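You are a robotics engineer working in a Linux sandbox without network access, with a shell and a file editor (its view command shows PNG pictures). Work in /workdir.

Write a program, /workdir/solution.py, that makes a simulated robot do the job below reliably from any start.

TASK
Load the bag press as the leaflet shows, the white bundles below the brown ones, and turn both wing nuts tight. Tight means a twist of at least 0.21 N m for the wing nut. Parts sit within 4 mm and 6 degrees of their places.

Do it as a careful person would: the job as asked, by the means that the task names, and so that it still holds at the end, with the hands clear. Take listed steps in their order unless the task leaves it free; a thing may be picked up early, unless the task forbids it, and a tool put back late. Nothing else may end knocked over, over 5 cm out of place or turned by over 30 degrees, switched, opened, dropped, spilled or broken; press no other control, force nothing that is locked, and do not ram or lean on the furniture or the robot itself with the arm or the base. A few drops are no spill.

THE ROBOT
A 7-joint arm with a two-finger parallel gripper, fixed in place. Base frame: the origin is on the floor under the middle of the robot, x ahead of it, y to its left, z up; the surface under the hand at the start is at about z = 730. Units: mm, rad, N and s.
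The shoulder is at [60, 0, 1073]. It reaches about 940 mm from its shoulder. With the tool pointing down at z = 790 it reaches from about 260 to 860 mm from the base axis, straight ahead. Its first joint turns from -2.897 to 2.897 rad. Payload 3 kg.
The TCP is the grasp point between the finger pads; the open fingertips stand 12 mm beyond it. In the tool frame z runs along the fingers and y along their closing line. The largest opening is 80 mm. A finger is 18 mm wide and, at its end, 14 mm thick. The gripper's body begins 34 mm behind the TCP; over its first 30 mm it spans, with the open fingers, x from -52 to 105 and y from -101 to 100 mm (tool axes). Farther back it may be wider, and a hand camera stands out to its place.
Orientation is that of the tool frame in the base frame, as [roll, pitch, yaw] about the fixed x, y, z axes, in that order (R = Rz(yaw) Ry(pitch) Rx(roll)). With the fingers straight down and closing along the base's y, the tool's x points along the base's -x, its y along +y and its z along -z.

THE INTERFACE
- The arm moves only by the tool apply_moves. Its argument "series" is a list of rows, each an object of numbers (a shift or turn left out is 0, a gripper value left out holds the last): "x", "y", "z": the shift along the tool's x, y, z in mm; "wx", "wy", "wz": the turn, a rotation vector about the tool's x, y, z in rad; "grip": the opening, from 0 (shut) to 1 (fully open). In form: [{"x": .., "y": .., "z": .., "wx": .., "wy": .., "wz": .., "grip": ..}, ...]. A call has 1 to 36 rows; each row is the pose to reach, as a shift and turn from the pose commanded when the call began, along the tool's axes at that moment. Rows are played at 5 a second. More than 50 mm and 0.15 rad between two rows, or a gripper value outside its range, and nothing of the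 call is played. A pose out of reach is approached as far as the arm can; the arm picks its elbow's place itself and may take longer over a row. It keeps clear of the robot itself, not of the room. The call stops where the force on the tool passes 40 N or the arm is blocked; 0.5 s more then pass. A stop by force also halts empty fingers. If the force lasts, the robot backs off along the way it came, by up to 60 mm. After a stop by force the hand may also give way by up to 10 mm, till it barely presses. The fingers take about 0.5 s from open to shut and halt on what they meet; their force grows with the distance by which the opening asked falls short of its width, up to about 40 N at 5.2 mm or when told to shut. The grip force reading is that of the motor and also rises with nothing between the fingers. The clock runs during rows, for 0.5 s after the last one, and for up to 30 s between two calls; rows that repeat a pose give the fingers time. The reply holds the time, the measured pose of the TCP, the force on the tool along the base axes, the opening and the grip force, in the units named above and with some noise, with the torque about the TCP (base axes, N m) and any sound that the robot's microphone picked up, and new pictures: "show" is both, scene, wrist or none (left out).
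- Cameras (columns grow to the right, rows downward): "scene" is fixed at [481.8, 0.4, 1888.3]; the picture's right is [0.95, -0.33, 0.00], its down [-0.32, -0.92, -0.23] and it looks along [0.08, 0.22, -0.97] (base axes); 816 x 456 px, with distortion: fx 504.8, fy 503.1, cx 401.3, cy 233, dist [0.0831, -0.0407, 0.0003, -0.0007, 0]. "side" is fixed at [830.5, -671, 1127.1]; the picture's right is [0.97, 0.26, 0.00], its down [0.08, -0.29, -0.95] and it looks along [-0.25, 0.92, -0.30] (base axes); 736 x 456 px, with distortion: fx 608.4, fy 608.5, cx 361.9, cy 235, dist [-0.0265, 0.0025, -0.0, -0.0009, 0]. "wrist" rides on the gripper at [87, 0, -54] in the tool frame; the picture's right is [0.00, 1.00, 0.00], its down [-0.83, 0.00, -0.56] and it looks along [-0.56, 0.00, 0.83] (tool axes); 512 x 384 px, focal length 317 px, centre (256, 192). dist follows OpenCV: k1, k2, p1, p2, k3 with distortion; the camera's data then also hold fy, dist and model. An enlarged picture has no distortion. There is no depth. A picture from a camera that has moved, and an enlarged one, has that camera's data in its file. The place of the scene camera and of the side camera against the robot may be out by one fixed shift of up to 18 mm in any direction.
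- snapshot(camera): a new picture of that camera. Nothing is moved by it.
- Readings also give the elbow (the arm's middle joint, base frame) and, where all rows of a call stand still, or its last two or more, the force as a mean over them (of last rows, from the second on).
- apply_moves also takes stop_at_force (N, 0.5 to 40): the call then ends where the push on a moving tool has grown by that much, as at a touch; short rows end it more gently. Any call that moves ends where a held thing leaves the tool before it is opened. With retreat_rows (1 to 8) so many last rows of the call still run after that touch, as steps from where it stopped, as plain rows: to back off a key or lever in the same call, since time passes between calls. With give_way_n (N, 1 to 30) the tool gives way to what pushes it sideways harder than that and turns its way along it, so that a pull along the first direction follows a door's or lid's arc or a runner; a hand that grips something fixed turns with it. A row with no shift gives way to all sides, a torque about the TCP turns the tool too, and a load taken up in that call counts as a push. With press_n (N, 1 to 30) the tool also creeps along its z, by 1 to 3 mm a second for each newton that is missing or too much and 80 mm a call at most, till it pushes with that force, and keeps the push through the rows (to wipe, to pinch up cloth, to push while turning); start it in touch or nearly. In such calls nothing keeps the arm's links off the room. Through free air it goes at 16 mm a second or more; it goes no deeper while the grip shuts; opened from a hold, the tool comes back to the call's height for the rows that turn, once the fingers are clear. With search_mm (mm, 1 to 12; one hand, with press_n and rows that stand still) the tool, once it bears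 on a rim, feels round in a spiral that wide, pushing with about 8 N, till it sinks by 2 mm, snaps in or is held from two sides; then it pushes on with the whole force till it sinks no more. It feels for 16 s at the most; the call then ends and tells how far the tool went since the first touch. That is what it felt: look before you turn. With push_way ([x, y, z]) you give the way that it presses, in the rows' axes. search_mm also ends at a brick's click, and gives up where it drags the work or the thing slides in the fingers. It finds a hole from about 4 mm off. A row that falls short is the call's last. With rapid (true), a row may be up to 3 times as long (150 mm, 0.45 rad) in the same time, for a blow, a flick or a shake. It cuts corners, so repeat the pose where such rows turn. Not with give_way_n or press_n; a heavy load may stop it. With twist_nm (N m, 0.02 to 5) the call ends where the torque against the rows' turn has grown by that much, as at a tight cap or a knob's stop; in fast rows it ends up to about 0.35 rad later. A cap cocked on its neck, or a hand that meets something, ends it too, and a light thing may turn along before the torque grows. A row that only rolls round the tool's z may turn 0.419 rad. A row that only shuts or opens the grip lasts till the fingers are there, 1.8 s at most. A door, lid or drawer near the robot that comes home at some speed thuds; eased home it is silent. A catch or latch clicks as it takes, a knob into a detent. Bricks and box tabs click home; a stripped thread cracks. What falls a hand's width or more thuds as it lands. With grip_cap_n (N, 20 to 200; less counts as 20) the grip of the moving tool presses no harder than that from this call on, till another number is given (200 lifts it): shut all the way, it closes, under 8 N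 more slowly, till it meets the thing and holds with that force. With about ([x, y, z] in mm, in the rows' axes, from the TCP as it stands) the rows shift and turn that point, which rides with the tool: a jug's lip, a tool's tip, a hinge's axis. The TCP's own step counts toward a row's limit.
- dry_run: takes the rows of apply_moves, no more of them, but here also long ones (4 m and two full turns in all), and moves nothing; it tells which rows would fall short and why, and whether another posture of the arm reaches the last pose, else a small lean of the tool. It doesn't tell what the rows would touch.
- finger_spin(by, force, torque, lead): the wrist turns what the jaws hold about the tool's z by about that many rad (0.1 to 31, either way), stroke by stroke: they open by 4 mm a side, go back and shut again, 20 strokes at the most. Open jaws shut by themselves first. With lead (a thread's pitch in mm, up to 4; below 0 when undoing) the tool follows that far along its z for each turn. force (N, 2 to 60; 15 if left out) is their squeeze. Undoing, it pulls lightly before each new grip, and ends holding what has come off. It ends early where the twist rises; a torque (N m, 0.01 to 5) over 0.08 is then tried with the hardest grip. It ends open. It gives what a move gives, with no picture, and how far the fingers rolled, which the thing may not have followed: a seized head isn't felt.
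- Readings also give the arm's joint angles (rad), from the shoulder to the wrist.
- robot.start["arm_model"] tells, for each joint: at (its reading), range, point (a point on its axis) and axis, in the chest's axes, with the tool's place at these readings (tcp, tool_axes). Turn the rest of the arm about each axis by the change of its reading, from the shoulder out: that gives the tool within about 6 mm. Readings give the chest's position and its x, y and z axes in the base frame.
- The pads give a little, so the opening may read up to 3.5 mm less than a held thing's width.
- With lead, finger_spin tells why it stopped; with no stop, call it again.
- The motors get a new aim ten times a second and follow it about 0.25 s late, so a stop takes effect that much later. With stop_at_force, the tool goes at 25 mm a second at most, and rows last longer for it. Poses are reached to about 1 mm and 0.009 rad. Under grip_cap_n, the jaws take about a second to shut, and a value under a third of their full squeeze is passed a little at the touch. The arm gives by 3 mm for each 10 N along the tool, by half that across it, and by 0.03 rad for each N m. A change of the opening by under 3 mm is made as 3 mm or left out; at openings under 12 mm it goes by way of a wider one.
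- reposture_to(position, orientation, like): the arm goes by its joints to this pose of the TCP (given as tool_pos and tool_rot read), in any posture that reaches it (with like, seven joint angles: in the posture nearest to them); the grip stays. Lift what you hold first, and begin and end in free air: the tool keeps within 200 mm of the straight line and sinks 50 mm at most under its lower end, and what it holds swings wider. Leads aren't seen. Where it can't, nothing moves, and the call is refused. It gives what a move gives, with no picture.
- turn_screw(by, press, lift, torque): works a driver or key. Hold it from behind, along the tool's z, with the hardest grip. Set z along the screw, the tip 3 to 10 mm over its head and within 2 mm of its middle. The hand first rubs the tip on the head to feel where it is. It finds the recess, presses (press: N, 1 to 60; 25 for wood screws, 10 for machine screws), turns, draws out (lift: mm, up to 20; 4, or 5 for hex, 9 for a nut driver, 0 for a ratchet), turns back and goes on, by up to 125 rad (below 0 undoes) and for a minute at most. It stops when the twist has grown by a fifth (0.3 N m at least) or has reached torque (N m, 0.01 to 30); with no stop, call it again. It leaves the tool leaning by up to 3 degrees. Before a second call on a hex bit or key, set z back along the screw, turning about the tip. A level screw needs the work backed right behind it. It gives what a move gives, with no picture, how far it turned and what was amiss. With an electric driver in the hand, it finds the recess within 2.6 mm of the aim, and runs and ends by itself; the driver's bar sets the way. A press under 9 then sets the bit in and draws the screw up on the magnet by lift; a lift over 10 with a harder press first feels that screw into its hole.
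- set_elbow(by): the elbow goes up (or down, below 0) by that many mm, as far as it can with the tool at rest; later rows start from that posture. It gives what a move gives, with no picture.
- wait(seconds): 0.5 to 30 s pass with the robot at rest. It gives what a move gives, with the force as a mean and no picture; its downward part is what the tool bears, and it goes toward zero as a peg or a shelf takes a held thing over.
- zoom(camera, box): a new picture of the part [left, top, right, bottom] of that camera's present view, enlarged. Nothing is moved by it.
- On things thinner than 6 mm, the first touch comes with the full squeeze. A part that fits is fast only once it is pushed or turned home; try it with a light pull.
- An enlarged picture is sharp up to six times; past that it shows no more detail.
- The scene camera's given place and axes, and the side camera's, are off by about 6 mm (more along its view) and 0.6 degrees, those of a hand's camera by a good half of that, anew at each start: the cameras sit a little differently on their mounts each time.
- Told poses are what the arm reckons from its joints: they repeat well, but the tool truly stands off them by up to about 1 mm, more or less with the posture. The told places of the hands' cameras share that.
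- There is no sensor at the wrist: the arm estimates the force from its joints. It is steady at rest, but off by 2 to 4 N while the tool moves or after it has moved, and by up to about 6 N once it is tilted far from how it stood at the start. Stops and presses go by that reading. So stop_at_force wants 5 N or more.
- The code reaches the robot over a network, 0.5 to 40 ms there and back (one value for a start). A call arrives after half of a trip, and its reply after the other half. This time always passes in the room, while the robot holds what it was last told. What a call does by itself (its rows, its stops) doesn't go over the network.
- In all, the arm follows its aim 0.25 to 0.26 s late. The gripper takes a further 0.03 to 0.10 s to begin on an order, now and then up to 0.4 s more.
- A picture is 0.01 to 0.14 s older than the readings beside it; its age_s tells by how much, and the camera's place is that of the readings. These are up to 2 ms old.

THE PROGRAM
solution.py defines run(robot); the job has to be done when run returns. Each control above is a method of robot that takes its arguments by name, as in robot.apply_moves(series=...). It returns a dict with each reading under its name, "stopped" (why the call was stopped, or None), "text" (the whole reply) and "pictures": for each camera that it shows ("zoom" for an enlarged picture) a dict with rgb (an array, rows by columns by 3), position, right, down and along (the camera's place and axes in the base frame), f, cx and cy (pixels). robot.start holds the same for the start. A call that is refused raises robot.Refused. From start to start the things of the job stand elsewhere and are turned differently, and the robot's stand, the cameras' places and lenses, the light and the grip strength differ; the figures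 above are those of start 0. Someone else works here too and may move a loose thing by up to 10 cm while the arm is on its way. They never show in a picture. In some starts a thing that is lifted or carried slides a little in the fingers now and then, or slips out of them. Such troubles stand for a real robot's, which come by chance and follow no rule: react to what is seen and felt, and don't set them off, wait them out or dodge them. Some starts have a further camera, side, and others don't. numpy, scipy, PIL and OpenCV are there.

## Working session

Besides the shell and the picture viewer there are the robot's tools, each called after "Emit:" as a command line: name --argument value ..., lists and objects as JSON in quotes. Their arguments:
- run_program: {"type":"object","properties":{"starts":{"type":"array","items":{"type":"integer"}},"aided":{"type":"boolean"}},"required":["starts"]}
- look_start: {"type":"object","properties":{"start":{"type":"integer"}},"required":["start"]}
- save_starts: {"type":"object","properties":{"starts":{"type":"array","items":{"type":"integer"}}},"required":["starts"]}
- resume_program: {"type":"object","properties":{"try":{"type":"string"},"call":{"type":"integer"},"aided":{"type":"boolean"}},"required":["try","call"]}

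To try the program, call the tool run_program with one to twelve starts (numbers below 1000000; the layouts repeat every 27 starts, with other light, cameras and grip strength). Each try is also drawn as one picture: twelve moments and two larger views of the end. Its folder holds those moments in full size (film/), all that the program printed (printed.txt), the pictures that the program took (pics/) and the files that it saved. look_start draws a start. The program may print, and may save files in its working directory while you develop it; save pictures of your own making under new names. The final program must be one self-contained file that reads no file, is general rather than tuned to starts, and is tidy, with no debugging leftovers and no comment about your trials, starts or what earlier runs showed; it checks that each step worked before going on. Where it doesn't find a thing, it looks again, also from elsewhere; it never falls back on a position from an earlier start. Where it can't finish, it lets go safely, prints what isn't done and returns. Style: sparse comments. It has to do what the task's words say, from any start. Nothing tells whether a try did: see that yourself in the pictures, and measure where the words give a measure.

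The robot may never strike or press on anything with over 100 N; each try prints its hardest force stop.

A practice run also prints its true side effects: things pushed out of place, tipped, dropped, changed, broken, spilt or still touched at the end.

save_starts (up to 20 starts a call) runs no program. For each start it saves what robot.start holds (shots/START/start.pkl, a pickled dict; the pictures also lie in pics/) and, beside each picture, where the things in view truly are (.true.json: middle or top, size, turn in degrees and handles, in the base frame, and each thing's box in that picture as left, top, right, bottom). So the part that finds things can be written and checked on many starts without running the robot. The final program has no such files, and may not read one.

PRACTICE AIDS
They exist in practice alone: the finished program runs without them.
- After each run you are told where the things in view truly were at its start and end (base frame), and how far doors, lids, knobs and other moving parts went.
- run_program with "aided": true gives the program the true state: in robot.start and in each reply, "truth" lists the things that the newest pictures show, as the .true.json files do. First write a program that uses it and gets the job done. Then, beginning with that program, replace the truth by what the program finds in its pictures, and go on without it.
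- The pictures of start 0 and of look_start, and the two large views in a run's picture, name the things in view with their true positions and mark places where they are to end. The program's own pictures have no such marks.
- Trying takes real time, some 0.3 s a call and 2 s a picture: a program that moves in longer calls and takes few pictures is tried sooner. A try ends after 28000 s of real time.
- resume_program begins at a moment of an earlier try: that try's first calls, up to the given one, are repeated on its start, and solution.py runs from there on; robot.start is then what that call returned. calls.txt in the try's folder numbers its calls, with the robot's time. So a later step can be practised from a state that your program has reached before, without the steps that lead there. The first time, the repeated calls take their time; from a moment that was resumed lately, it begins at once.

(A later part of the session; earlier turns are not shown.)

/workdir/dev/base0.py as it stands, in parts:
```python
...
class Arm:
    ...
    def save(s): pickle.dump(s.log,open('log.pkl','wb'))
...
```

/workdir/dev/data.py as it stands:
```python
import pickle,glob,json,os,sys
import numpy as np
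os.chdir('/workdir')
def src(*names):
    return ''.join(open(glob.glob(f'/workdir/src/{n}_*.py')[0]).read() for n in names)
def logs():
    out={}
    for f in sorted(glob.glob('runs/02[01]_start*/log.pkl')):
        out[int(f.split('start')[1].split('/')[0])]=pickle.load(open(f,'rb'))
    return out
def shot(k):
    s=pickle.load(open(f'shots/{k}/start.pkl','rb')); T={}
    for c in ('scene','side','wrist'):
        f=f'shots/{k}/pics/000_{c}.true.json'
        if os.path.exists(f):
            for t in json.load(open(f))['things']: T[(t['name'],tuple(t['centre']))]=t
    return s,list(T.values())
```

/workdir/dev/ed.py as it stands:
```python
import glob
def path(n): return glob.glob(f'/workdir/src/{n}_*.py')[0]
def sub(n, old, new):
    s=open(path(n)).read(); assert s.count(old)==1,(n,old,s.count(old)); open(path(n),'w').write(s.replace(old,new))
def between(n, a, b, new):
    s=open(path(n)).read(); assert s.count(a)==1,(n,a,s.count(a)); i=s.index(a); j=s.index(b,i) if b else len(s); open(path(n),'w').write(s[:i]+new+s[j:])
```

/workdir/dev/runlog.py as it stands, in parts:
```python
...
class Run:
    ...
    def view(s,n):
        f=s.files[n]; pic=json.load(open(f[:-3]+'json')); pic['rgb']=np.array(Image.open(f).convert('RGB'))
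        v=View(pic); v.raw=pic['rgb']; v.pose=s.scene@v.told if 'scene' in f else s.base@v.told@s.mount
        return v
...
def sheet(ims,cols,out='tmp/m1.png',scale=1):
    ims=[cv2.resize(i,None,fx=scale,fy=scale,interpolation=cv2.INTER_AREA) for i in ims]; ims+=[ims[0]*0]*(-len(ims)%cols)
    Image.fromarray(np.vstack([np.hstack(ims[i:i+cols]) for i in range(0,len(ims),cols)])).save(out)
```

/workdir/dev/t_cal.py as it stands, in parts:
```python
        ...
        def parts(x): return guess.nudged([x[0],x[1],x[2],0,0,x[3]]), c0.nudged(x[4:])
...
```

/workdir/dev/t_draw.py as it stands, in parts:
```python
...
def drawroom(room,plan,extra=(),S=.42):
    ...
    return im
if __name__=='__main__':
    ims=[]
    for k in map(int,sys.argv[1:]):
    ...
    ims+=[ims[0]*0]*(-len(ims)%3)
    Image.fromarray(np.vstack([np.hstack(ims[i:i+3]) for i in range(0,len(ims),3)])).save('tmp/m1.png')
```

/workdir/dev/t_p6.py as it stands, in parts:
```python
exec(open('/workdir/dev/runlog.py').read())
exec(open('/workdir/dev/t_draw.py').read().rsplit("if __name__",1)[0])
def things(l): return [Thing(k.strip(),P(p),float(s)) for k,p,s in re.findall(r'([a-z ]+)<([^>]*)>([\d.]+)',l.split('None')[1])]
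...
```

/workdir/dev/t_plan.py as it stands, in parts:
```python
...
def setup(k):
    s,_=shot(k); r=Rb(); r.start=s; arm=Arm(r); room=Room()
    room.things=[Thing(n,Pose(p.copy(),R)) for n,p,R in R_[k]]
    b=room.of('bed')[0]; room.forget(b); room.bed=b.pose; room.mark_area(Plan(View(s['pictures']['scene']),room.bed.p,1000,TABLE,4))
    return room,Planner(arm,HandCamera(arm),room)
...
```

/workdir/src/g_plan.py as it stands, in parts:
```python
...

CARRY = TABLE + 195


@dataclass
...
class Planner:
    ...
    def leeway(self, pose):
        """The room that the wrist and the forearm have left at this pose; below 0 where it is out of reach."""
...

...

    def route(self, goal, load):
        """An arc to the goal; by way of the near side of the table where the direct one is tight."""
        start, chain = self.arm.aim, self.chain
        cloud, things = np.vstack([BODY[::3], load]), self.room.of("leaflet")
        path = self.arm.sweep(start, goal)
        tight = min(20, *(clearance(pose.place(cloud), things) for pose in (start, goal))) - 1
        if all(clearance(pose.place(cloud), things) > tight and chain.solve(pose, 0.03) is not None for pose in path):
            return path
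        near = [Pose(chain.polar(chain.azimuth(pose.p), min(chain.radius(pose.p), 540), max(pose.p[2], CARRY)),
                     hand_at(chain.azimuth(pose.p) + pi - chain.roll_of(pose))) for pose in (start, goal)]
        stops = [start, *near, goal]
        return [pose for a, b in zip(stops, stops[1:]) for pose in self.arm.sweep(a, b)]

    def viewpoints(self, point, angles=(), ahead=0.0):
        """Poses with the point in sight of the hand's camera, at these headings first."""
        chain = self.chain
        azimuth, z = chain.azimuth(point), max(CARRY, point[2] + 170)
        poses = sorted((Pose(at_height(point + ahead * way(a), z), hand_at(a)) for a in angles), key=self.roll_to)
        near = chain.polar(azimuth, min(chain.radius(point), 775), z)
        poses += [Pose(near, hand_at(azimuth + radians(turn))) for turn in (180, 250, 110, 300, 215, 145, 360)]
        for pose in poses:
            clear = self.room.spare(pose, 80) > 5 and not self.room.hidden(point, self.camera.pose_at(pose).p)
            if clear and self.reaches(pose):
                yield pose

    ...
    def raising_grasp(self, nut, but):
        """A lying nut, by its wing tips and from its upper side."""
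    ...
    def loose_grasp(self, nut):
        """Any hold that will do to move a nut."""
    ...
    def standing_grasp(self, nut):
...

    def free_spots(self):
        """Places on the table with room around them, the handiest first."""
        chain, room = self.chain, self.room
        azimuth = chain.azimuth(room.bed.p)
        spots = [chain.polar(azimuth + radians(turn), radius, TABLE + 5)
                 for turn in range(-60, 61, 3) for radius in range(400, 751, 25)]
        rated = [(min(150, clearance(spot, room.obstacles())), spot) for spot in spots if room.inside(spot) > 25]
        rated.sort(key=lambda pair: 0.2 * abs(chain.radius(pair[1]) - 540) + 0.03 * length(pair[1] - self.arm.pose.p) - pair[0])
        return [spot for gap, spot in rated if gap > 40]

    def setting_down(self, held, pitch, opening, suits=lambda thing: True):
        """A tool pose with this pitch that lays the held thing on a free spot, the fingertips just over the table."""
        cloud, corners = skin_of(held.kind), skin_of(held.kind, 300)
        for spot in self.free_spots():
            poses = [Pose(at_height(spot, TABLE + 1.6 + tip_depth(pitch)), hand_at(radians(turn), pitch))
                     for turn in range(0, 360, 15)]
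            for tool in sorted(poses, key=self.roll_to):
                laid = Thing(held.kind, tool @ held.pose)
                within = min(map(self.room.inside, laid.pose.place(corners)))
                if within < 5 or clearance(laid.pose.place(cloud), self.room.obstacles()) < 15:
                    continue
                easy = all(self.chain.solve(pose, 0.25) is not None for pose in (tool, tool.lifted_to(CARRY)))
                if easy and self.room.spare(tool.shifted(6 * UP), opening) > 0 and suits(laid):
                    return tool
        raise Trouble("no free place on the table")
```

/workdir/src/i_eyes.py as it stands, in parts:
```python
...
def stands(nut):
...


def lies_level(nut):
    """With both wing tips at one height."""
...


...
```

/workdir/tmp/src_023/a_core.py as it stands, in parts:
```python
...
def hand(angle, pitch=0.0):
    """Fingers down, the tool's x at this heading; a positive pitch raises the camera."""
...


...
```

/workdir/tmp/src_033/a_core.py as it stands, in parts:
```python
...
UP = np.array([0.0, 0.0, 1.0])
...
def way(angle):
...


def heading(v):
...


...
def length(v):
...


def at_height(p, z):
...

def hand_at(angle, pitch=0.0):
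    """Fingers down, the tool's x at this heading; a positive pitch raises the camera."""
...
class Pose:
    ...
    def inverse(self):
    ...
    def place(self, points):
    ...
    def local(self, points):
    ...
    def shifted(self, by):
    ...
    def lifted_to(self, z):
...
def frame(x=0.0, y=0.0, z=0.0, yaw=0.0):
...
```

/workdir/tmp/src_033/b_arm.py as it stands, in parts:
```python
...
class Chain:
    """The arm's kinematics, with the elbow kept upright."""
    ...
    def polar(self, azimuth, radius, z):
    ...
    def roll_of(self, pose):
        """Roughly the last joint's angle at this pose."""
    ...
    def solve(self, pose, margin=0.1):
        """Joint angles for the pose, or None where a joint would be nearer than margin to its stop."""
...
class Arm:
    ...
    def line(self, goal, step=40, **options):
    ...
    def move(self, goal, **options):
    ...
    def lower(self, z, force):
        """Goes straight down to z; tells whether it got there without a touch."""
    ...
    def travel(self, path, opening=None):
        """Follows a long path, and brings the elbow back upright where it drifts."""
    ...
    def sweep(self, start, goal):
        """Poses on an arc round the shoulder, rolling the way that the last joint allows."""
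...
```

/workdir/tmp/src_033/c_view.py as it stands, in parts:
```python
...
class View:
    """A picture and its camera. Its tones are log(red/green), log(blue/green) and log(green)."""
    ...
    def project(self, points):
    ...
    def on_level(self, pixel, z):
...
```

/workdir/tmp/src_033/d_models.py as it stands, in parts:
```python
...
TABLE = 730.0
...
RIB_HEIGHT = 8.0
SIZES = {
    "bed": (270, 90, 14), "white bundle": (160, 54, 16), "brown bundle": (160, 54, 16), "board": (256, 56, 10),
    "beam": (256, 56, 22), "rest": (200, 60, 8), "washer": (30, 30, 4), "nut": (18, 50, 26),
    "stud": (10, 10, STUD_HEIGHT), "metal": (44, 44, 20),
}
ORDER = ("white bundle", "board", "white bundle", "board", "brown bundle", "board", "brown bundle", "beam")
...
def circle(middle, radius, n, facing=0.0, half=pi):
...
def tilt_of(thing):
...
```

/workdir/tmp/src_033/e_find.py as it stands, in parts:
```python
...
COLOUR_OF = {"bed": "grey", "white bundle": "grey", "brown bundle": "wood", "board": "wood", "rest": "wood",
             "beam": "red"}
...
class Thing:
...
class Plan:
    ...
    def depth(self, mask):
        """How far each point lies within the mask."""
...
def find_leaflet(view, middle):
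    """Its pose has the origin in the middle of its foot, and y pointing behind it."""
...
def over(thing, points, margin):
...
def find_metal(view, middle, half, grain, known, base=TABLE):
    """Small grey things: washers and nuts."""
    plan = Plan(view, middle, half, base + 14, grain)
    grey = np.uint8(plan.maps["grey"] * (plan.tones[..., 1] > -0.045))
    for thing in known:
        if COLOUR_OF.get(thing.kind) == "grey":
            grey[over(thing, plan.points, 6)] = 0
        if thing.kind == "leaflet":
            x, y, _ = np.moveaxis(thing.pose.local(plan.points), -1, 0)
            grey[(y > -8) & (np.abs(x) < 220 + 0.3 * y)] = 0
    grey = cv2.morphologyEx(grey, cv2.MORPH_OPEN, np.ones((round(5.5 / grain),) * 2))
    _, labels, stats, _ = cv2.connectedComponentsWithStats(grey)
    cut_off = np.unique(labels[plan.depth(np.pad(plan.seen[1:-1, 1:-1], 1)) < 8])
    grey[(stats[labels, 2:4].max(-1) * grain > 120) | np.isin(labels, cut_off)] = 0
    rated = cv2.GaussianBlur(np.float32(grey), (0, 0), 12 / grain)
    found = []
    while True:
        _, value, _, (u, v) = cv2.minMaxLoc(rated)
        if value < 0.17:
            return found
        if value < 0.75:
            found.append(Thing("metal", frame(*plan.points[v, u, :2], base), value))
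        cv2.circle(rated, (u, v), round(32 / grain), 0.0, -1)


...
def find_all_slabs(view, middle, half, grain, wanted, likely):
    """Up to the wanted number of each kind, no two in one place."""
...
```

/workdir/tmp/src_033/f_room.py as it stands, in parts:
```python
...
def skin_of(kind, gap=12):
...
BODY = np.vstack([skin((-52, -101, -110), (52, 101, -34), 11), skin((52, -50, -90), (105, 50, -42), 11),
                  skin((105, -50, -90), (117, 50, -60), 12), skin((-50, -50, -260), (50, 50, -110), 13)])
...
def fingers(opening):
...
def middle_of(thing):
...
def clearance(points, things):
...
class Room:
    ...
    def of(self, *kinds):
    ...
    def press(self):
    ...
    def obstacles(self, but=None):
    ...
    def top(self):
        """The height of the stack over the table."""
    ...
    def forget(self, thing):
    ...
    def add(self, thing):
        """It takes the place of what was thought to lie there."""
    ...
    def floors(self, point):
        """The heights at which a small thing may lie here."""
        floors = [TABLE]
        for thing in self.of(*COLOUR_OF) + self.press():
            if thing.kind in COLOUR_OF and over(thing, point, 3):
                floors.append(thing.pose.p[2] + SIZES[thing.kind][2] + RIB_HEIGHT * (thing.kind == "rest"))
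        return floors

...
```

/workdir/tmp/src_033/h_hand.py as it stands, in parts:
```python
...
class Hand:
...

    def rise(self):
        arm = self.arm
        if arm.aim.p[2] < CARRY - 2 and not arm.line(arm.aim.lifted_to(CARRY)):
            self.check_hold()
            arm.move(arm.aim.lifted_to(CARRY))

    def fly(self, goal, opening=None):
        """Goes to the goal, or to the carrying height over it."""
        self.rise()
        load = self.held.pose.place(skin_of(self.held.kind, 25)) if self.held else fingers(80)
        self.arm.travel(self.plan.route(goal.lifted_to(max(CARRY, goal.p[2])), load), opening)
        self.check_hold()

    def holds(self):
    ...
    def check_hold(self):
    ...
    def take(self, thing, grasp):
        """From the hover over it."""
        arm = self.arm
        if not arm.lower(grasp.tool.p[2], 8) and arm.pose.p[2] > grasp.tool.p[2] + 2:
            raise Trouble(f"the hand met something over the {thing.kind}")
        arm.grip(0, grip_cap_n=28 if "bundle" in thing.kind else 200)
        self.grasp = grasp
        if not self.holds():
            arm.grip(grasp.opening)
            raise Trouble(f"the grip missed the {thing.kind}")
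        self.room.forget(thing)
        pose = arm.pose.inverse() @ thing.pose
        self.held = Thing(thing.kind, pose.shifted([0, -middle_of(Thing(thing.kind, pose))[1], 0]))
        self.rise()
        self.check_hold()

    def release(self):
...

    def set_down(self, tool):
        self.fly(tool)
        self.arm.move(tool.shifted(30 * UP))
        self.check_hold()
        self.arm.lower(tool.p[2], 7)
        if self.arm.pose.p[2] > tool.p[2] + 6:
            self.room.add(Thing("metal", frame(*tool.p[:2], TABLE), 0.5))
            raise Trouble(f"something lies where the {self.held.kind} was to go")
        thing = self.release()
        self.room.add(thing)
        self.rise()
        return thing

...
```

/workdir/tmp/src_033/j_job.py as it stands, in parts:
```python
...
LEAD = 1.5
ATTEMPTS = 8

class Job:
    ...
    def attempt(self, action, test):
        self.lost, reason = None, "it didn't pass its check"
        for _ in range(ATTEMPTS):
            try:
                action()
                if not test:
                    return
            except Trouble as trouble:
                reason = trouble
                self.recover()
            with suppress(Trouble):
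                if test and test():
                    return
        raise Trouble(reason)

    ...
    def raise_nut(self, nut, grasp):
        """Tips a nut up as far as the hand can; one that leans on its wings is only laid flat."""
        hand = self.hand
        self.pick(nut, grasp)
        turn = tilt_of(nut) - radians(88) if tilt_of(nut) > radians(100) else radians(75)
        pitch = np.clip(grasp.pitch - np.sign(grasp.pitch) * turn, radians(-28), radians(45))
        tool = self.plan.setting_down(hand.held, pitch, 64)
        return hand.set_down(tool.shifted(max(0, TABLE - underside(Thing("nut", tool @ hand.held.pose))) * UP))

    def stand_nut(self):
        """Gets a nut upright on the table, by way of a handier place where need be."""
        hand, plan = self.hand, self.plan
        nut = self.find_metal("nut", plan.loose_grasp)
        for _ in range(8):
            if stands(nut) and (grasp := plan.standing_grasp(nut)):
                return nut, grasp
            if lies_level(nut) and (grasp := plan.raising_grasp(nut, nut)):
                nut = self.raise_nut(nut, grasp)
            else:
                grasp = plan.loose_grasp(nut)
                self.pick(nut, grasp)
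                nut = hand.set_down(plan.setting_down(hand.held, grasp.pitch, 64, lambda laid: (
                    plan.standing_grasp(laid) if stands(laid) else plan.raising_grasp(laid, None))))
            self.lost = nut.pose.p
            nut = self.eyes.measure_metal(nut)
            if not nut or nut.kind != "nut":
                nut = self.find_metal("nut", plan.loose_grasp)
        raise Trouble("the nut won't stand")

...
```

```bash
cd /workdir; cat > tmp/e.py <<'E'
exec(open('dev/ed.py').read())
sub('d','''"metal": (44, 44, 20),''','''"metal": (44, 44, 20), "snag": (12, 10, 12),''')
sub('f','''                floors.append(thing.pose.p[2] + SIZES[thing.kind][2] + RIB_HEIGHT * (thing.kind == "rest"))
''','''                floors.append(thing.pose.p[2] + SIZES[thing.kind][2])
                if thing.kind == "rest":
                    floors.append(floors[-1] + RIB_HEIGHT)
''')
sub('e','''    for thing in known:
        if COLOUR_OF.get(thing.kind) == "grey":
            grey[over(thing, plan.points, 6)] = 0
        if thing.kind == "leaflet":
            x, y, _ = np.moveaxis(thing.pose.local(plan.points), -1, 0)
            grey[(y > -8) & (np.abs(x) < 220 + 0.3 * y)] = 0
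''','''    ground = plan.points + (plan.points - view.pose.p) * 14 / (view.pose.p[2] - base - 14)
    for thing, points in product(known, (plan.points, ground)):
        if COLOUR_OF.get(thing.kind) == "grey":
            grey[over(thing, points, 6)] = 0
        if thing.kind == "leaflet":
            x, y, _ = np.moveaxis(thing.pose.local(points), -1, 0)
            grey[(y > -8) & (np.abs(x) < 220 + 0.3 * y)] = 0
    grey[plan.depth(plan.depth(grey) < 22) < 26] = 0
''')
between('g','    def route(self, goal, load):','    def viewpoints(','''    def passable(self, path, load, things, margin):
        cloud = np.vstack([BODY[::3], load])
        return all(clearance(pose.place(cloud), things) > margin and self.chain.solve(pose, 0.03) is not None
                   for pose in path)

    def route(self, goal, load):
        """An arc to the goal; by way of the nearer part of the table where the direct one is tight."""
        start, chain = self.arm.aim, self.chain
        cloud, things = np.vstack([BODY[::3], load]), self.room.of("leaflet")
        tight = min(20, *(clearance(pose.place(cloud), things) for pose in (start, goal))) - 1
        path = self.arm.sweep(start, goal)
        for radius in (660, 540):
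            if self.passable(path, load, things, tight):
                break
            near = [Pose(chain.polar(chain.azimuth(pose.p), min(chain.radius(pose.p), radius), max(pose.p[2], CARRY)),
                         hand_at(chain.azimuth(pose.p) + pi - chain.roll_of(pose))) for pose in (start, goal)]
            stops = [start, *near, goal]
            path = [pose for a, b in zip(stops, stops[1:]) for pose in self.arm.sweep(a, b)]
        return path

    def low_route(self, goal, load):
        """An arc close over the table, if nothing stands in its way."""
        path = self.arm.sweep(self.arm.aim, goal)
        over_table = all(pose.place(BODY)[:, 2].min() > TABLE + 35 and self.leeway(pose) > 25 for pose in path)
        return path if over_table and self.passable(path, load, self.room.obstacles(), 20) else None

''')
between('g','    def free_spots(self):','    def setting_down(','''    def free_spots(self):
        """Places with room around them; those far from the table's edges first, in case something falls."""
        chain, room = self.chain, self.room
        azimuth = chain.azimuth(room.bed.p)
        spots = [chain.polar(azimuth + radians(turn), radius, TABLE + 5)
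                 for turn in range(-60, 61, 3) for radius in range(400, 751, 25)]
        rated = []
        for spot in spots:
            gap, inside = clearance(spot, room.obstacles()), room.inside(spot)
            if gap > 40 and inside > 25:
                effort = 0.2 * abs(chain.radius(spot) - 580) + 0.06 * length(spot - self.arm.pose.p)
                rated.append((effort - min(gap, 120) - min(inside, 170), len(rated), spot))
        return [spot for _, _, spot in sorted(rated)]

''')
sub('h','''    def fly(self, goal, opening=None):
        """Goes to the goal, or to the carrying height over it."""
        self.rise()
        load = self.held.pose.place(skin_of(self.held.kind, 25)) if self.held else fingers(80)
        self.arm.travel(self.plan.route(goal.lifted_to(max(CARRY, goal.p[2])), load), opening)
        self.check_hold()
''','''    def load(self):
        return self.held.pose.place(skin_of(self.held.kind, 25)) if self.held else fingers(80)

    def fly(self, goal, opening=None):
        """Goes to the goal, or to the carrying height over it."""
        self.rise()
        self.arm.travel(self.plan.route(goal.lifted_to(max(CARRY, goal.p[2])), self.load()), opening)
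        self.check_hold()
''')
sub('h','''        if not arm.lower(grasp.tool.p[2], 8) and arm.pose.p[2] > grasp.tool.p[2] + 2:
''','''        if not arm.lower(grasp.tool.p[2], 8) and arm.pose.p[2] > grasp.tool.p[2] + 2:
            tips = arm.pose.place([(0, side * (grasp.opening / 2 + 7), 12) for side in (-1, 1)])
            self.room.things += [Thing("snag", frame(*tip - 12 * UP, arm.pose.yaw)) for tip in tips]
''')
sub('h','''        self.held = Thing(thing.kind, pose.shifted([0, -middle_of(Thing(thing.kind, pose))[1], 0]))
        self.rise()
        self.check_hold()
''','''        self.held = Thing(thing.kind, pose.shifted([0, -middle_of(Thing(thing.kind, pose))[1], 0]))
''')
sub('h','''    def set_down(self, tool):
        self.fly(tool)
        self.arm.move(tool.shifted(30 * UP))
''','''    def set_down(self, tool):
        """A nut is kept low, as it would bounce far."""
        low = None
        if self.held.kind == "nut":
            self.rise(self.arm.aim.p[2] + HOP)
            low = self.plan.low_route(tool.shifted(HOP * UP), np.vstack([self.load(), fingers(50)]))
        if low:
            self.arm.travel(low)
        else:
            self.fly(tool)
        self.arm.move(tool.shifted(30 * UP))
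''')
sub('h','''    def rise(self):
        arm = self.arm
        if arm.aim.p[2] < CARRY - 2 and not arm.line(arm.aim.lifted_to(CARRY)):
            self.check_hold()
            arm.move(arm.aim.lifted_to(CARRY))
''','''    def rise(self, z=CARRY):
        arm = self.arm
        if arm.aim.p[2] < z - 2 and not arm.line(arm.aim.lifted_to(z)):
            self.check_hold()
            arm.move(arm.aim.lifted_to(z))
        self.check_hold()
''')
sub('g','''CARRY = TABLE + 195
''','''CARRY = TABLE + 195
HOP = 65.0
''')
sub('j','ATTEMPTS = 8','ATTEMPTS = 12')
sub('j','''        self.lost, reason = None, "it didn't pass its check"
''','''        self.lost, reason = None, "it didn't pass its check"
        for snag in self.room.of("snag"):
            self.room.forget(snag)
''')
E
python3 tmp/e.py; grep -n 'room.things\|self.things' src/*.py | cut -c1-150
cat > tmp/a.py <<'E'
exec(open('/workdir/dev/t_draw.py').read().split("if __name__=='__main__':\n    ims")[0])
ims=[]
for k in (1,3,7,15,19,23,12,26,20):
    room,plan=setup(k); room.things=room.of('leaflet','rest','nut'); room.parts+=[Thing('beam',frame(z=105))]
    n=room.of('nut')[0]; plan.arm.pose=Pose(n.pose.p,np.eye(3)); room.forget(n)
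    S=plan.free_spots(); im=drawroom(room,plan,S[:8]+[n.pose.p]); cv2.putText(im,'%d in%d r%d'%(k,room.inside(S[0]),plan.chain.radius(S[0])),(5,20),0,.7,(0,0,0)); ims.append(im)
Image.fromarray(np.vstack([np.hstack(ims[i:i+3]) for i in range(0,len(ims),3)])).save('tmp/m1.png')
E
python3 tmp/a.py
```

```text
src/f_room.py:56:        self.things = []
src/f_room.py:62:        return [thing for thing in self.things if thing.kind in kinds]
src/f_room.py:68:        sure = [thing for thing in self.things if thing.kind != "metal" or thing.score > 0.22]
src/f_room.py:83:        self.things = [other for other in self.things if other is not thing]
src/f_room.py:94:        self.things = [old for old in self.things if not replaced(old)] + [thing]
src/h_hand.py:43:            self.room.things += [Thing("snag", frame(*tip - 12 * UP, arm.pose.yaw)) for tip in tips]
src/i_eyes.py:46:        room.things = (find_leaflet(view, self.middle) or room.of("leaflet")) + slabs
src/i_eyes.py:47:        room.things += filter(likely, find_metal(view, self.middle, 900, 2, room.things + room.press()))
src/i_eyes.py:73:            for thing in filter(self.likely(view), find_metal(view, point, 300, 1.25, room.things + room.press())):
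src/i_eyes.py:89:        seen = [thing for thing in room.things if thing.kind in COLOUR_OF]
src/j_job.py:181:        room.things = [thing for thing in room.things if not over(slab, thing.pose.p, 0)]
```

View /workdir/tmp/m1.png

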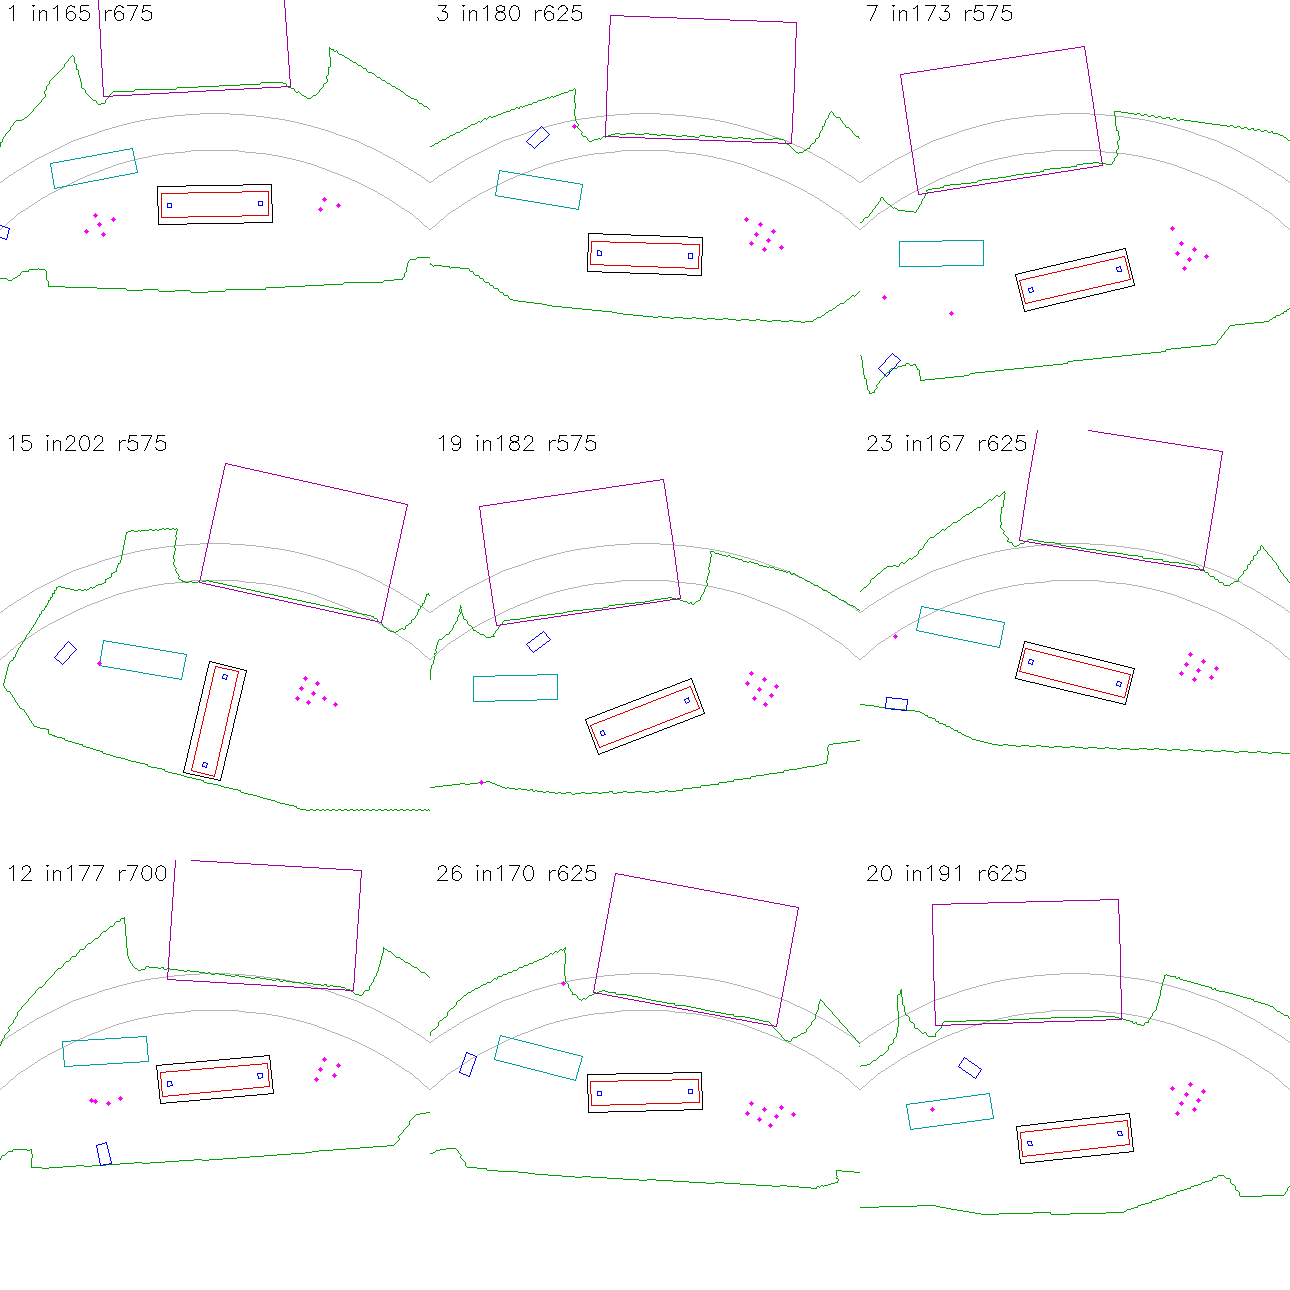

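```bash
cd /workdir; cat > tmp/e.py <<'E'
exec(open('dev/ed.py').read())
sub('g','0.06 * length(spot - self.arm.pose.p)','0.15 * length(spot - self.arm.pose.p)')
sub('g','effort - min(gap, 120) - min(inside, 170)','effort - min(gap, 80) - min(inside, 160)')
E
python3 tmp/e.py; cat > dev/t_nut.py <<'E'
exec(open('/workdir/dev/t_plan.py').read().split("def sim")[0]); exec(src('h','i','j'))
def sim(k):
    room,plan=setup(k); t0=time.time(); arm=plan.arm
    room.things=room.of('leaflet','rest','nut')
    for kind in ORDER: room.parts.append(Thing(kind,frame(z=room.top())))
    msg=[]
    for nut in sorted(room.of('nut'),key=lambda n:plan.loose_grasp(n) is None):
        msg.append('|')
        for i in range(5):
            if stands(nut) and plan.standing_grasp(nut): msg.append('ok'); break
            g=lies_level(nut) and plan.raising_grasp(nut,nut); raising=bool(g)
            g=g or plan.loose_grasp(nut)
            if not g: msg.append('FAIL'); break
            room.forget(nut); held=Thing('nut',g.tool.inverse()@nut.pose); arm.pose=arm.aim=g.tool.shifted(HOP*UP); arm.joints=plan.chain.solve(g.tool)
            if raising:
                turn = tilt_of(nut) - radians(88) if tilt_of(nut) > radians(100) else radians(75)
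                pitch = np.clip(g.pitch - np.sign(g.pitch) * turn, radians(-28), radians(45)); tool=plan.setting_down(held,pitch,64)
            else: tool=plan.setting_down(held,g.pitch,64,lambda laid:(plan.standing_grasp(laid) if stands(laid) else plan.raising_grasp(laid,None)))
            low=plan.low_route(tool.shifted(HOP*UP),np.vstack([held.pose.place(skin_of('nut',25)),fingers(50)]))
            nut=Thing('nut',tool@held.pose)
            if tilt_of(nut)<radians(35): nut.pose=frame(*nut.pose.p[:2],TABLE,heading(nut.pose.R[:,1])-pi/2)
            room.add(nut); msg.append('%s%d d%d in%d r%d%s'%('R' if raising else 'L',round(math.degrees(g.pitch)),length(tool.p-g.tool.p),room.inside(tool.p),plan.chain.radius(tool.p),'' if low else ' HIGH'))
        room.forget(nut)
    print(k,'%.0fs'%(time.time()-t0),' '.join(msg),flush=True)
from multiprocessing import Pool
Pool(2).map(sim,[int(a) for a in sys.argv[1:]] or range(27),1)
E
python3 dev/t_nut.py | sort -n
```

```text
0 2s | R42 d14 in200 r650 HIGH L25 d0 in200 r650 ok | L32 d307 in162 r550 R35 d27 in135 r550 HIGH ok
1 1s | R-20 d293 in165 r675 ok | L-15 d233 in171 r700 R35 d43 in165 r675 HIGH L0 d1 in165 r675 HIGH ok
2 1s | R30 d99 in161 r674 ok | R35 d216 in171 r650 HIGH ok
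3 2s | L32 d253 in156 r625 HIGH R35 d41 in155 r650 HIGH ok | L32 d244 in156 r625 R42 d38 in155 r650 HIGH ok
4 2s | L0 d242 in162 r575 R35 d0 in162 r575 ok | L-15 d35 in163 r624 R42 d8 in163 r624 HIGH L-15 d0 in163 r624 HIGH ok
5 2s | L0 d247 in163 r550 HIGH R-26 d8 in163 r550 ok | L0 d206 in160 r675 R42 d121 in193 r625 HIGH L0 d0 in193 r625 HIGH ok
6 2s | R35 d178 in160 r650 ok | L-15 d73 in172 r650 HIGH R35 d31 in160 r650 ok
7 1s | R-26 d73 in163 r575 ok | R42 d179 in163 r575 ok
8 2s | R35 d97 in160 r600 HIGH L-15 d30 in153 r600 ok | R30 d231 in145 r625 ok
9 3s | L0 d170 in146 r600 HIGH R-20 d31 in163 r600 HIGH L-15 d29 in146 r600 HIGH ok | L-15 d226 in146 r600 HIGH R42 d40 in144 r625 HIGH ok
10 2s | R42 d118 in168 r625 HIGH ok | L-15 d296 in160 r600 HIGH R42 d8 in160 r600 HIGH ok
11 1s | R42 d211 in124 r625 HIGH ok | L38 d281 in136 r625 R35 d28 in124 r625 HIGH ok
12 1s | R35 d10 in155 r650 ok | R42 d131 in155 r650 ok
13 1s | R-20 d194 in154 r650 HIGH ok | R42 d149 in154 r675 HIGH ok
14 2s | L15 d213 in147 r625 R35 d8 in147 r625 ok | R42 d161 in147 r625 HIGH ok
15 1s | L0 d71 in143 r575 R-20 d8 in143 r575 ok | R-20 d148 in143 r575 ok
16 1s | R35 d51 in148 r550 ok | L0 d85 in155 r700 R30 d43 in142 r675 ok
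17 2s | L0 d136 in155 r625 R35 d0 in155 r625 ok | L15 d204 in155 r625 R35 d8 in155 r625 HIGH ok
18 1s | L38 d169 in152 r750 R42 d8 in152 r750 ok | R35 d155 in157 r700 HIGH L0 d1 in157 r700 HIGH ok
19 3s | R42 d386 in163 r575 HIGH L-15 d0 in163 r575 HIGH ok | L0 d137 in165 r575 HIGH R42 d23 in163 r575 HIGH L-15 d0 in163 r575 HIGH ok
20 4s | R42 d209 in159 r625 HIGH L0 d33 in154 r625 ok | L0 d155 in154 r625 HIGH R42 d0 in154 r625 HIGH L0 d0 in154 r625 HIGH ok
21 2s | R-26 d253 in147 r575 ok | L0 d218 in147 r575 HIGH R35 d25 in165 r600 HIGH ok
22 4s | R35 d201 in153 r600 HIGH ok | L32 d48 in162 r575 HIGH R10 d55 in132 r575 HIGH R35 d5 in132 r575 HIGH ok
23 2s | L-15 d212 in132 r625 HIGH R35 d0 in132 r625 HIGH ok | R42 d181 in132 r625 HIGH ok
24 4s | L-15 d129 in157 r700 HIGH R35 d394 in160 r650 HIGH L0 d1 in160 r650 HIGH ok | L-15 d369 in160 r650 HIGH R-26 d8 in160 r650 HIGH ok
25 2s | L-15 d258 in158 r575 HIGH R35 d52 in132 r575 HIGH ok | L0 d205 in158 r575 HIGH R35 d60 in132 r575 HIGH ok
26 2s | L38 d292 in165 r625 R-20 d30 in159 r600 HIGH ok | R-20 d110 in165 r675 ok
```

```bash
cd /workdir; cat > tmp/e.py <<'E'
exec(open('dev/ed.py').read())
sub('g','''                rated.append((effort - min(gap, 120) - min(inside, 170), len(rated), spot))
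'''.replace('120','80').replace('170','160'),'''                space = min(gap, 70) + min(clearance(spot, room.press()), 140) + min(inside, 160)
                rated.append((effort - space, len(rated), spot))
''')
sub('j','''        tool = self.plan.setting_down(hand.held, pitch, 64)
''','''        tool = self.plan.setting_down(hand.held, pitch, 64, self.plan.suits_nut)
''')
sub('j','''                nut = hand.set_down(plan.setting_down(hand.held, grasp.pitch, 64, lambda laid: (
                    plan.standing_grasp(laid) if stands(laid) else plan.raising_grasp(laid, None))))
''','''                nut = hand.set_down(plan.setting_down(hand.held, grasp.pitch, 64, plan.suits_nut))
''')
sub('g','''    def free_spots(self):''','''    def suits_nut(self, nut):
        """Whether a nut that is let go like this can be taken the next step on."""
        if tilt_of(nut) > radians(45):
            return self.raising_grasp(nut, None)
        return self.standing_grasp(Thing("nut", frame(*nut.pose.p[:2], TABLE, heading(nut.pose.R[:, 1]) - pi / 2)))

    def free_spots(self):''')
sub('g','HOP = 65.0','HOP = 70.0')
sub('g','> TABLE + 35 and self.leeway(pose) > 25','> TABLE + 25 and self.leeway(pose) > 15')
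sub('g','self.room.obstacles(), 20) else None','self.room.obstacles(), 15) else None')
s=open('dev/t_nut.py').read()
s=s.replace("plan.setting_down(held,pitch,64)","plan.setting_down(held,pitch,64,plan.suits_nut)").replace("lambda laid:(plan.standing_grasp(laid) if stands(laid) else plan.raising_grasp(laid,None))","plan.suits_nut")
s=s.replace("            nut=Thing('nut',tool@held.pose)","""            Pth=arm.sweep(arm.aim,tool.shifted(HOP*UP)); why=' H(z%d l%.0f c%d)'%(min(p.place(BODY)[:,2].min() for p in Pth)-TABLE,min(map(plan.leeway,Pth)),min(clearance(p.place(BODY),room.obstacles()) for p in Pth))
            nut=Thing('nut',tool@held.pose)""").replace("' HIGH'","why")
open('dev/t_nut.py','w').write(s)
E
python3 tmp/e.py; python3 dev/t_nut.py | sort -n
```

```text
0 1s | R42 d62 in157 r700 H(z74 l25 c2) ok | L32 d255 in157 r700 R35 d8 in157 r700 ok
1 1s | R-20 d259 in171 r700 ok | L-15 d233 in171 r700 R35 d0 in171 r700 ok
2 1s | R30 d99 in161 r674 ok | R35 d219 in178 r675 ok
3 3s | L32 d254 in155 r650 R35 d13 in155 r650 H(z74 l62 c10) ok | L32 d231 in155 r650 R-26 d8 in155 r650 ok
4 2s | L0 d242 in162 r575 R35 d0 in162 r575 ok | L-15 d254 in162 r575 H(z98 l75 c10) R42 d8 in162 r575 ok
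5 2s | L0 d256 in170 r575 H(z117 l72 c-9) R-20 d8 in170 r575 ok | L0 d314 in170 r575 H(z117 l49 c-9) R42 d8 in170 r575 ok
6 1s | R35 d61 in156 r700 ok | L-15 d132 in169 r675 H(z98 l96 c8) R35 d8 in169 r675 ok
7 1s | R-26 d73 in163 r575 ok | R42 d179 in163 r575 ok
8 1s | R35 d460 in178 r575 H(z74 l54 c-10) ok | R30 d250 in121 r550 ok
9 2s | L0 d176 in144 r625 R35 d0 in144 r625 ok | L-15 d215 in144 r625 R35 d0 in144 r625 ok
10 2s | R42 d118 in168 r625 H(z74 l107 c1) ok | L-15 d314 in168 r625 H(z98 l41 c-9) R42 d8 in168 r625 H(z74 l-inf c38) ok
11 1s | R42 d210 in145 r650 ok | L38 d242 in145 r650 R35 d8 in145 r650 ok
12 1s | R35 d10 in155 r650 ok | R42 d131 in155 r650 ok
13 1s | R-20 d207 in154 r675 H(z54 l53 c-3) ok | R42 d149 in154 r675 ok
14 3s | L15 d194 in160 r650 R35 d8 in160 r650 ok | R42 d136 in160 r650 ok
15 2s | L0 d71 in143 r575 R-20 d8 in143 r575 ok | R-20 d148 in143 r575 ok
16 1s | R35 d51 in148 r550 ok | L0 d85 in155 r700 R30 d0 in155 r700 ok
17 2s | L0 d136 in155 r625 R35 d0 in155 r625 ok | L15 d204 in155 r625 R35 d8 in155 r625 H(z69 l-inf c41) ok
18 1s | L38 d169 in152 r750 R42 d8 in152 r750 ok | R35 d179 in138 r625 H(z74 l75 c0) ok
19 2s | R42 d181 in143 r525 H(z74 l99 c11) ok | L0 d190 in161 r550 R35 d32 in143 r525 H(z74 l99 c11) ok
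20 4s | R42 d119 in134 r550 ok | L0 d187 in154 r550 R35 d28 in134 r550 H(z62 l91 c14) ok
21 2s | R-26 d229 in165 r600 ok | L0 d199 in165 r600 R35 d0 in165 r600 ok
22 4s | R35 d201 in153 r600 H(z55 l-inf c29) ok | L32 d102 in132 r575 R10 d6 in132 r575 R35 d5 in132 r575 H(z74 l113 c13) ok
23 1s | L-15 d173 in121 r650 R35 d0 in121 r650 H(z74 l-inf c46) ok | R42 d147 in121 r650 ok
24 2s | L-15 d296 in161 r700 R-26 d8 in161 r700 ok | L-15 d401 in161 r675 H(z98 l35 c-10) R30 d8 in161 r675 ok
25 2s | L-15 d263 in153 r600 R42 d8 in153 r600 ok | L0 d197 in153 r600 R35 d0 in153 r600 ok
26 2s | L38 d297 in170 r650 R35 d11 in170 r650 ok | R-20 d146 in170 r650 ok
```

```bash
cd /workdir; cat > dev/t_met2.py <<'E'
exec(open('/workdir/dev/runlog.py').read())
old={}; exec(''.join(open(f).read() for f in sorted(glob.glob('tmp/src_033/[a-e]_*.py'))),old)
def one(k):
    s,T=shot(k); v=View(s['pictures']['scene']); mid=v.on_level(v.middle,TABLE); ch=Chain(s)
    like=lambda t:260<ch.radius(t.pose.p)<960
    slabs=find_all_slabs(v,mid,900,3,{k:(ORDER.count(k) or 1) for k in COLOUR_OF},like); known=slabs+find_leaflet(v,mid)
    bed=[t for t in T if t['name']=='press bed'][0]; b=[t for t in slabs if t.kind=='bed']
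    off=at_height(np.array(bed['centre'])-b[0].pose.p,0) if b else 0
    true=[np.array(t['centre']) for t in T if t['name'] in('wing nut','washer')]
    out=[]
    for fm in (old['find_metal'],find_metal):
        M=[m for m in fm(v,mid,900,2,known) if like(m)]
        d=np.array([[length((m.pose.p+off-p)[:2]) for p in true] for m in M]+[[999]*len(true)])
        out.append((int((d.min(0)>40).sum()),int(sum(r.min()>45 for r in d[:-1]))))
    return k,len(slabs),out
from multiprocessing import Pool
R=Pool(2).map(one,list(range(27))+list(range(100,120)))
print('old missed/false',np.sum([r[2][0] for r in R],0),'new',np.sum([r[2][1] for r in R],0)); print([r for r in R if r[2][0]!=r[2][1] or r[1]<10])
r=Run('035_start28'); print([(t.pose.p.round(),round(t.score,2)) for t in find_metal(r.view(461),np.array([554,240,730.]),300,1.25,[])])
E
python3 dev/t_met2.py
```

```text
old missed/false [14 49] new [ 12 132]
[(0, 10, [(1, 0), (1, 1)]), (1, 10, [(1, 1), (1, 2)]), (2, 8, [(0, 0), (0, 0)]), (3, 9, [(0, 0), (0, 0)]), (4, 9, [(4, 4), (4, 7)]), (5, 10, [(0, 0), (0, 2)]), (6, 10, [(1, 0), (1, 6)]), (7, 10, [(0, 0), (0, 1)]), (8, 10, [(0, 1), (0, 6)]), (9, 10, [(0, 1), (0, 2)]), (10, 10, [(0, 0), (0, 2)]), (14, 9, [(0, 0), (0, 0)]), (15, 10, [(0, 0), (0, 2)]), (16, 10, [(0, 0), (0, 2)]), (17, 9, [(0, 5), (0, 5)]), (19, 9, [(0, 0), (0, 4)]), (20, 10, [(0, 3), (0, 4)]), (21, 7, [(0, 0), (0, 6)]), (22, 8, [(0, 2), (0, 3)]), (23, 9, [(0, 2), (0, 6)]), (24, 10, [(0, 1), (0, 2)]), (25, 9, [(0, 0), (0, 0)]), (26, 10, [(0, 5), (0, 4)]), (100, 10, [(2, 0), (2, 1)]), (101, 10, [(0, 2), (0, 3)]), (102, 8, [(0, 0), (0, 1)]), (103, 9, [(1, 1), (0, 1)]), (104, 8, [(2, 4), (1, 5)]), (106, 10, [(0, 2), (0, 5)]), (108, 10, [(1, 1), (1, 2)]), (110, 8, [(0, 1), (0, 1)]), (111, 10, [(0, 0), (0, 3)]),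 (112, 10, [(0, 1), (0, 6)]), (113, 10, [(0, 0), (0, 5)]), (114, 10, [(0, 0), (0, 1)]), (115, 7, [(0, 4), (0, 5)]), (116, 7, [(0, 4), (0, 7)]), (117, 10, [(0, 0), (0, 15)]), (118, 8, [(0, 0), (0, 0)])]
[(array([538., 211., 730.]), 0.55), (array([576., 509., 730.]), 0.55), (array([492., 315., 730.]), 0.43), (array([559., 481., 730.]), 0.23), (array([506., 221., 730.]), 0.22)]
```

```bash
cd /workdir; cat > tmp/a.py <<'E'
exec(open('/workdir/dev/runlog.py').read())
ims=[]
for k in (117,6,8,113):
    s,T=shot(k); v=View(s['pictures']['scene']); mid=v.on_level(v.middle,TABLE); ch=Chain(s)
    like=lambda t:260<ch.radius(t.pose.p)<960
    slabs=find_all_slabs(v,mid,900,3,{k:(ORDER.count(k) or 1) for k in COLOUR_OF},like); known=slabs+find_leaflet(v,mid)
    im=np.ascontiguousarray(s['pictures']['scene']['rgb']).astype(np.uint8)
    for m in find_metal(v,mid,900,2,known):
        if like(m): u=tuple(int(x) for x in v.project(m.pose.p+14*UP)); cv2.circle(im,u,9,(255,0,255),1); cv2.putText(im,'%d'%(100*m.score),(u[0]+9,u[1]),0,.4,(255,0,0))
    ims.append(cv2.resize(im,(750,420)))
sheet(ims,2)
E
python3 tmp/a.py
```

```text
(no output)
```

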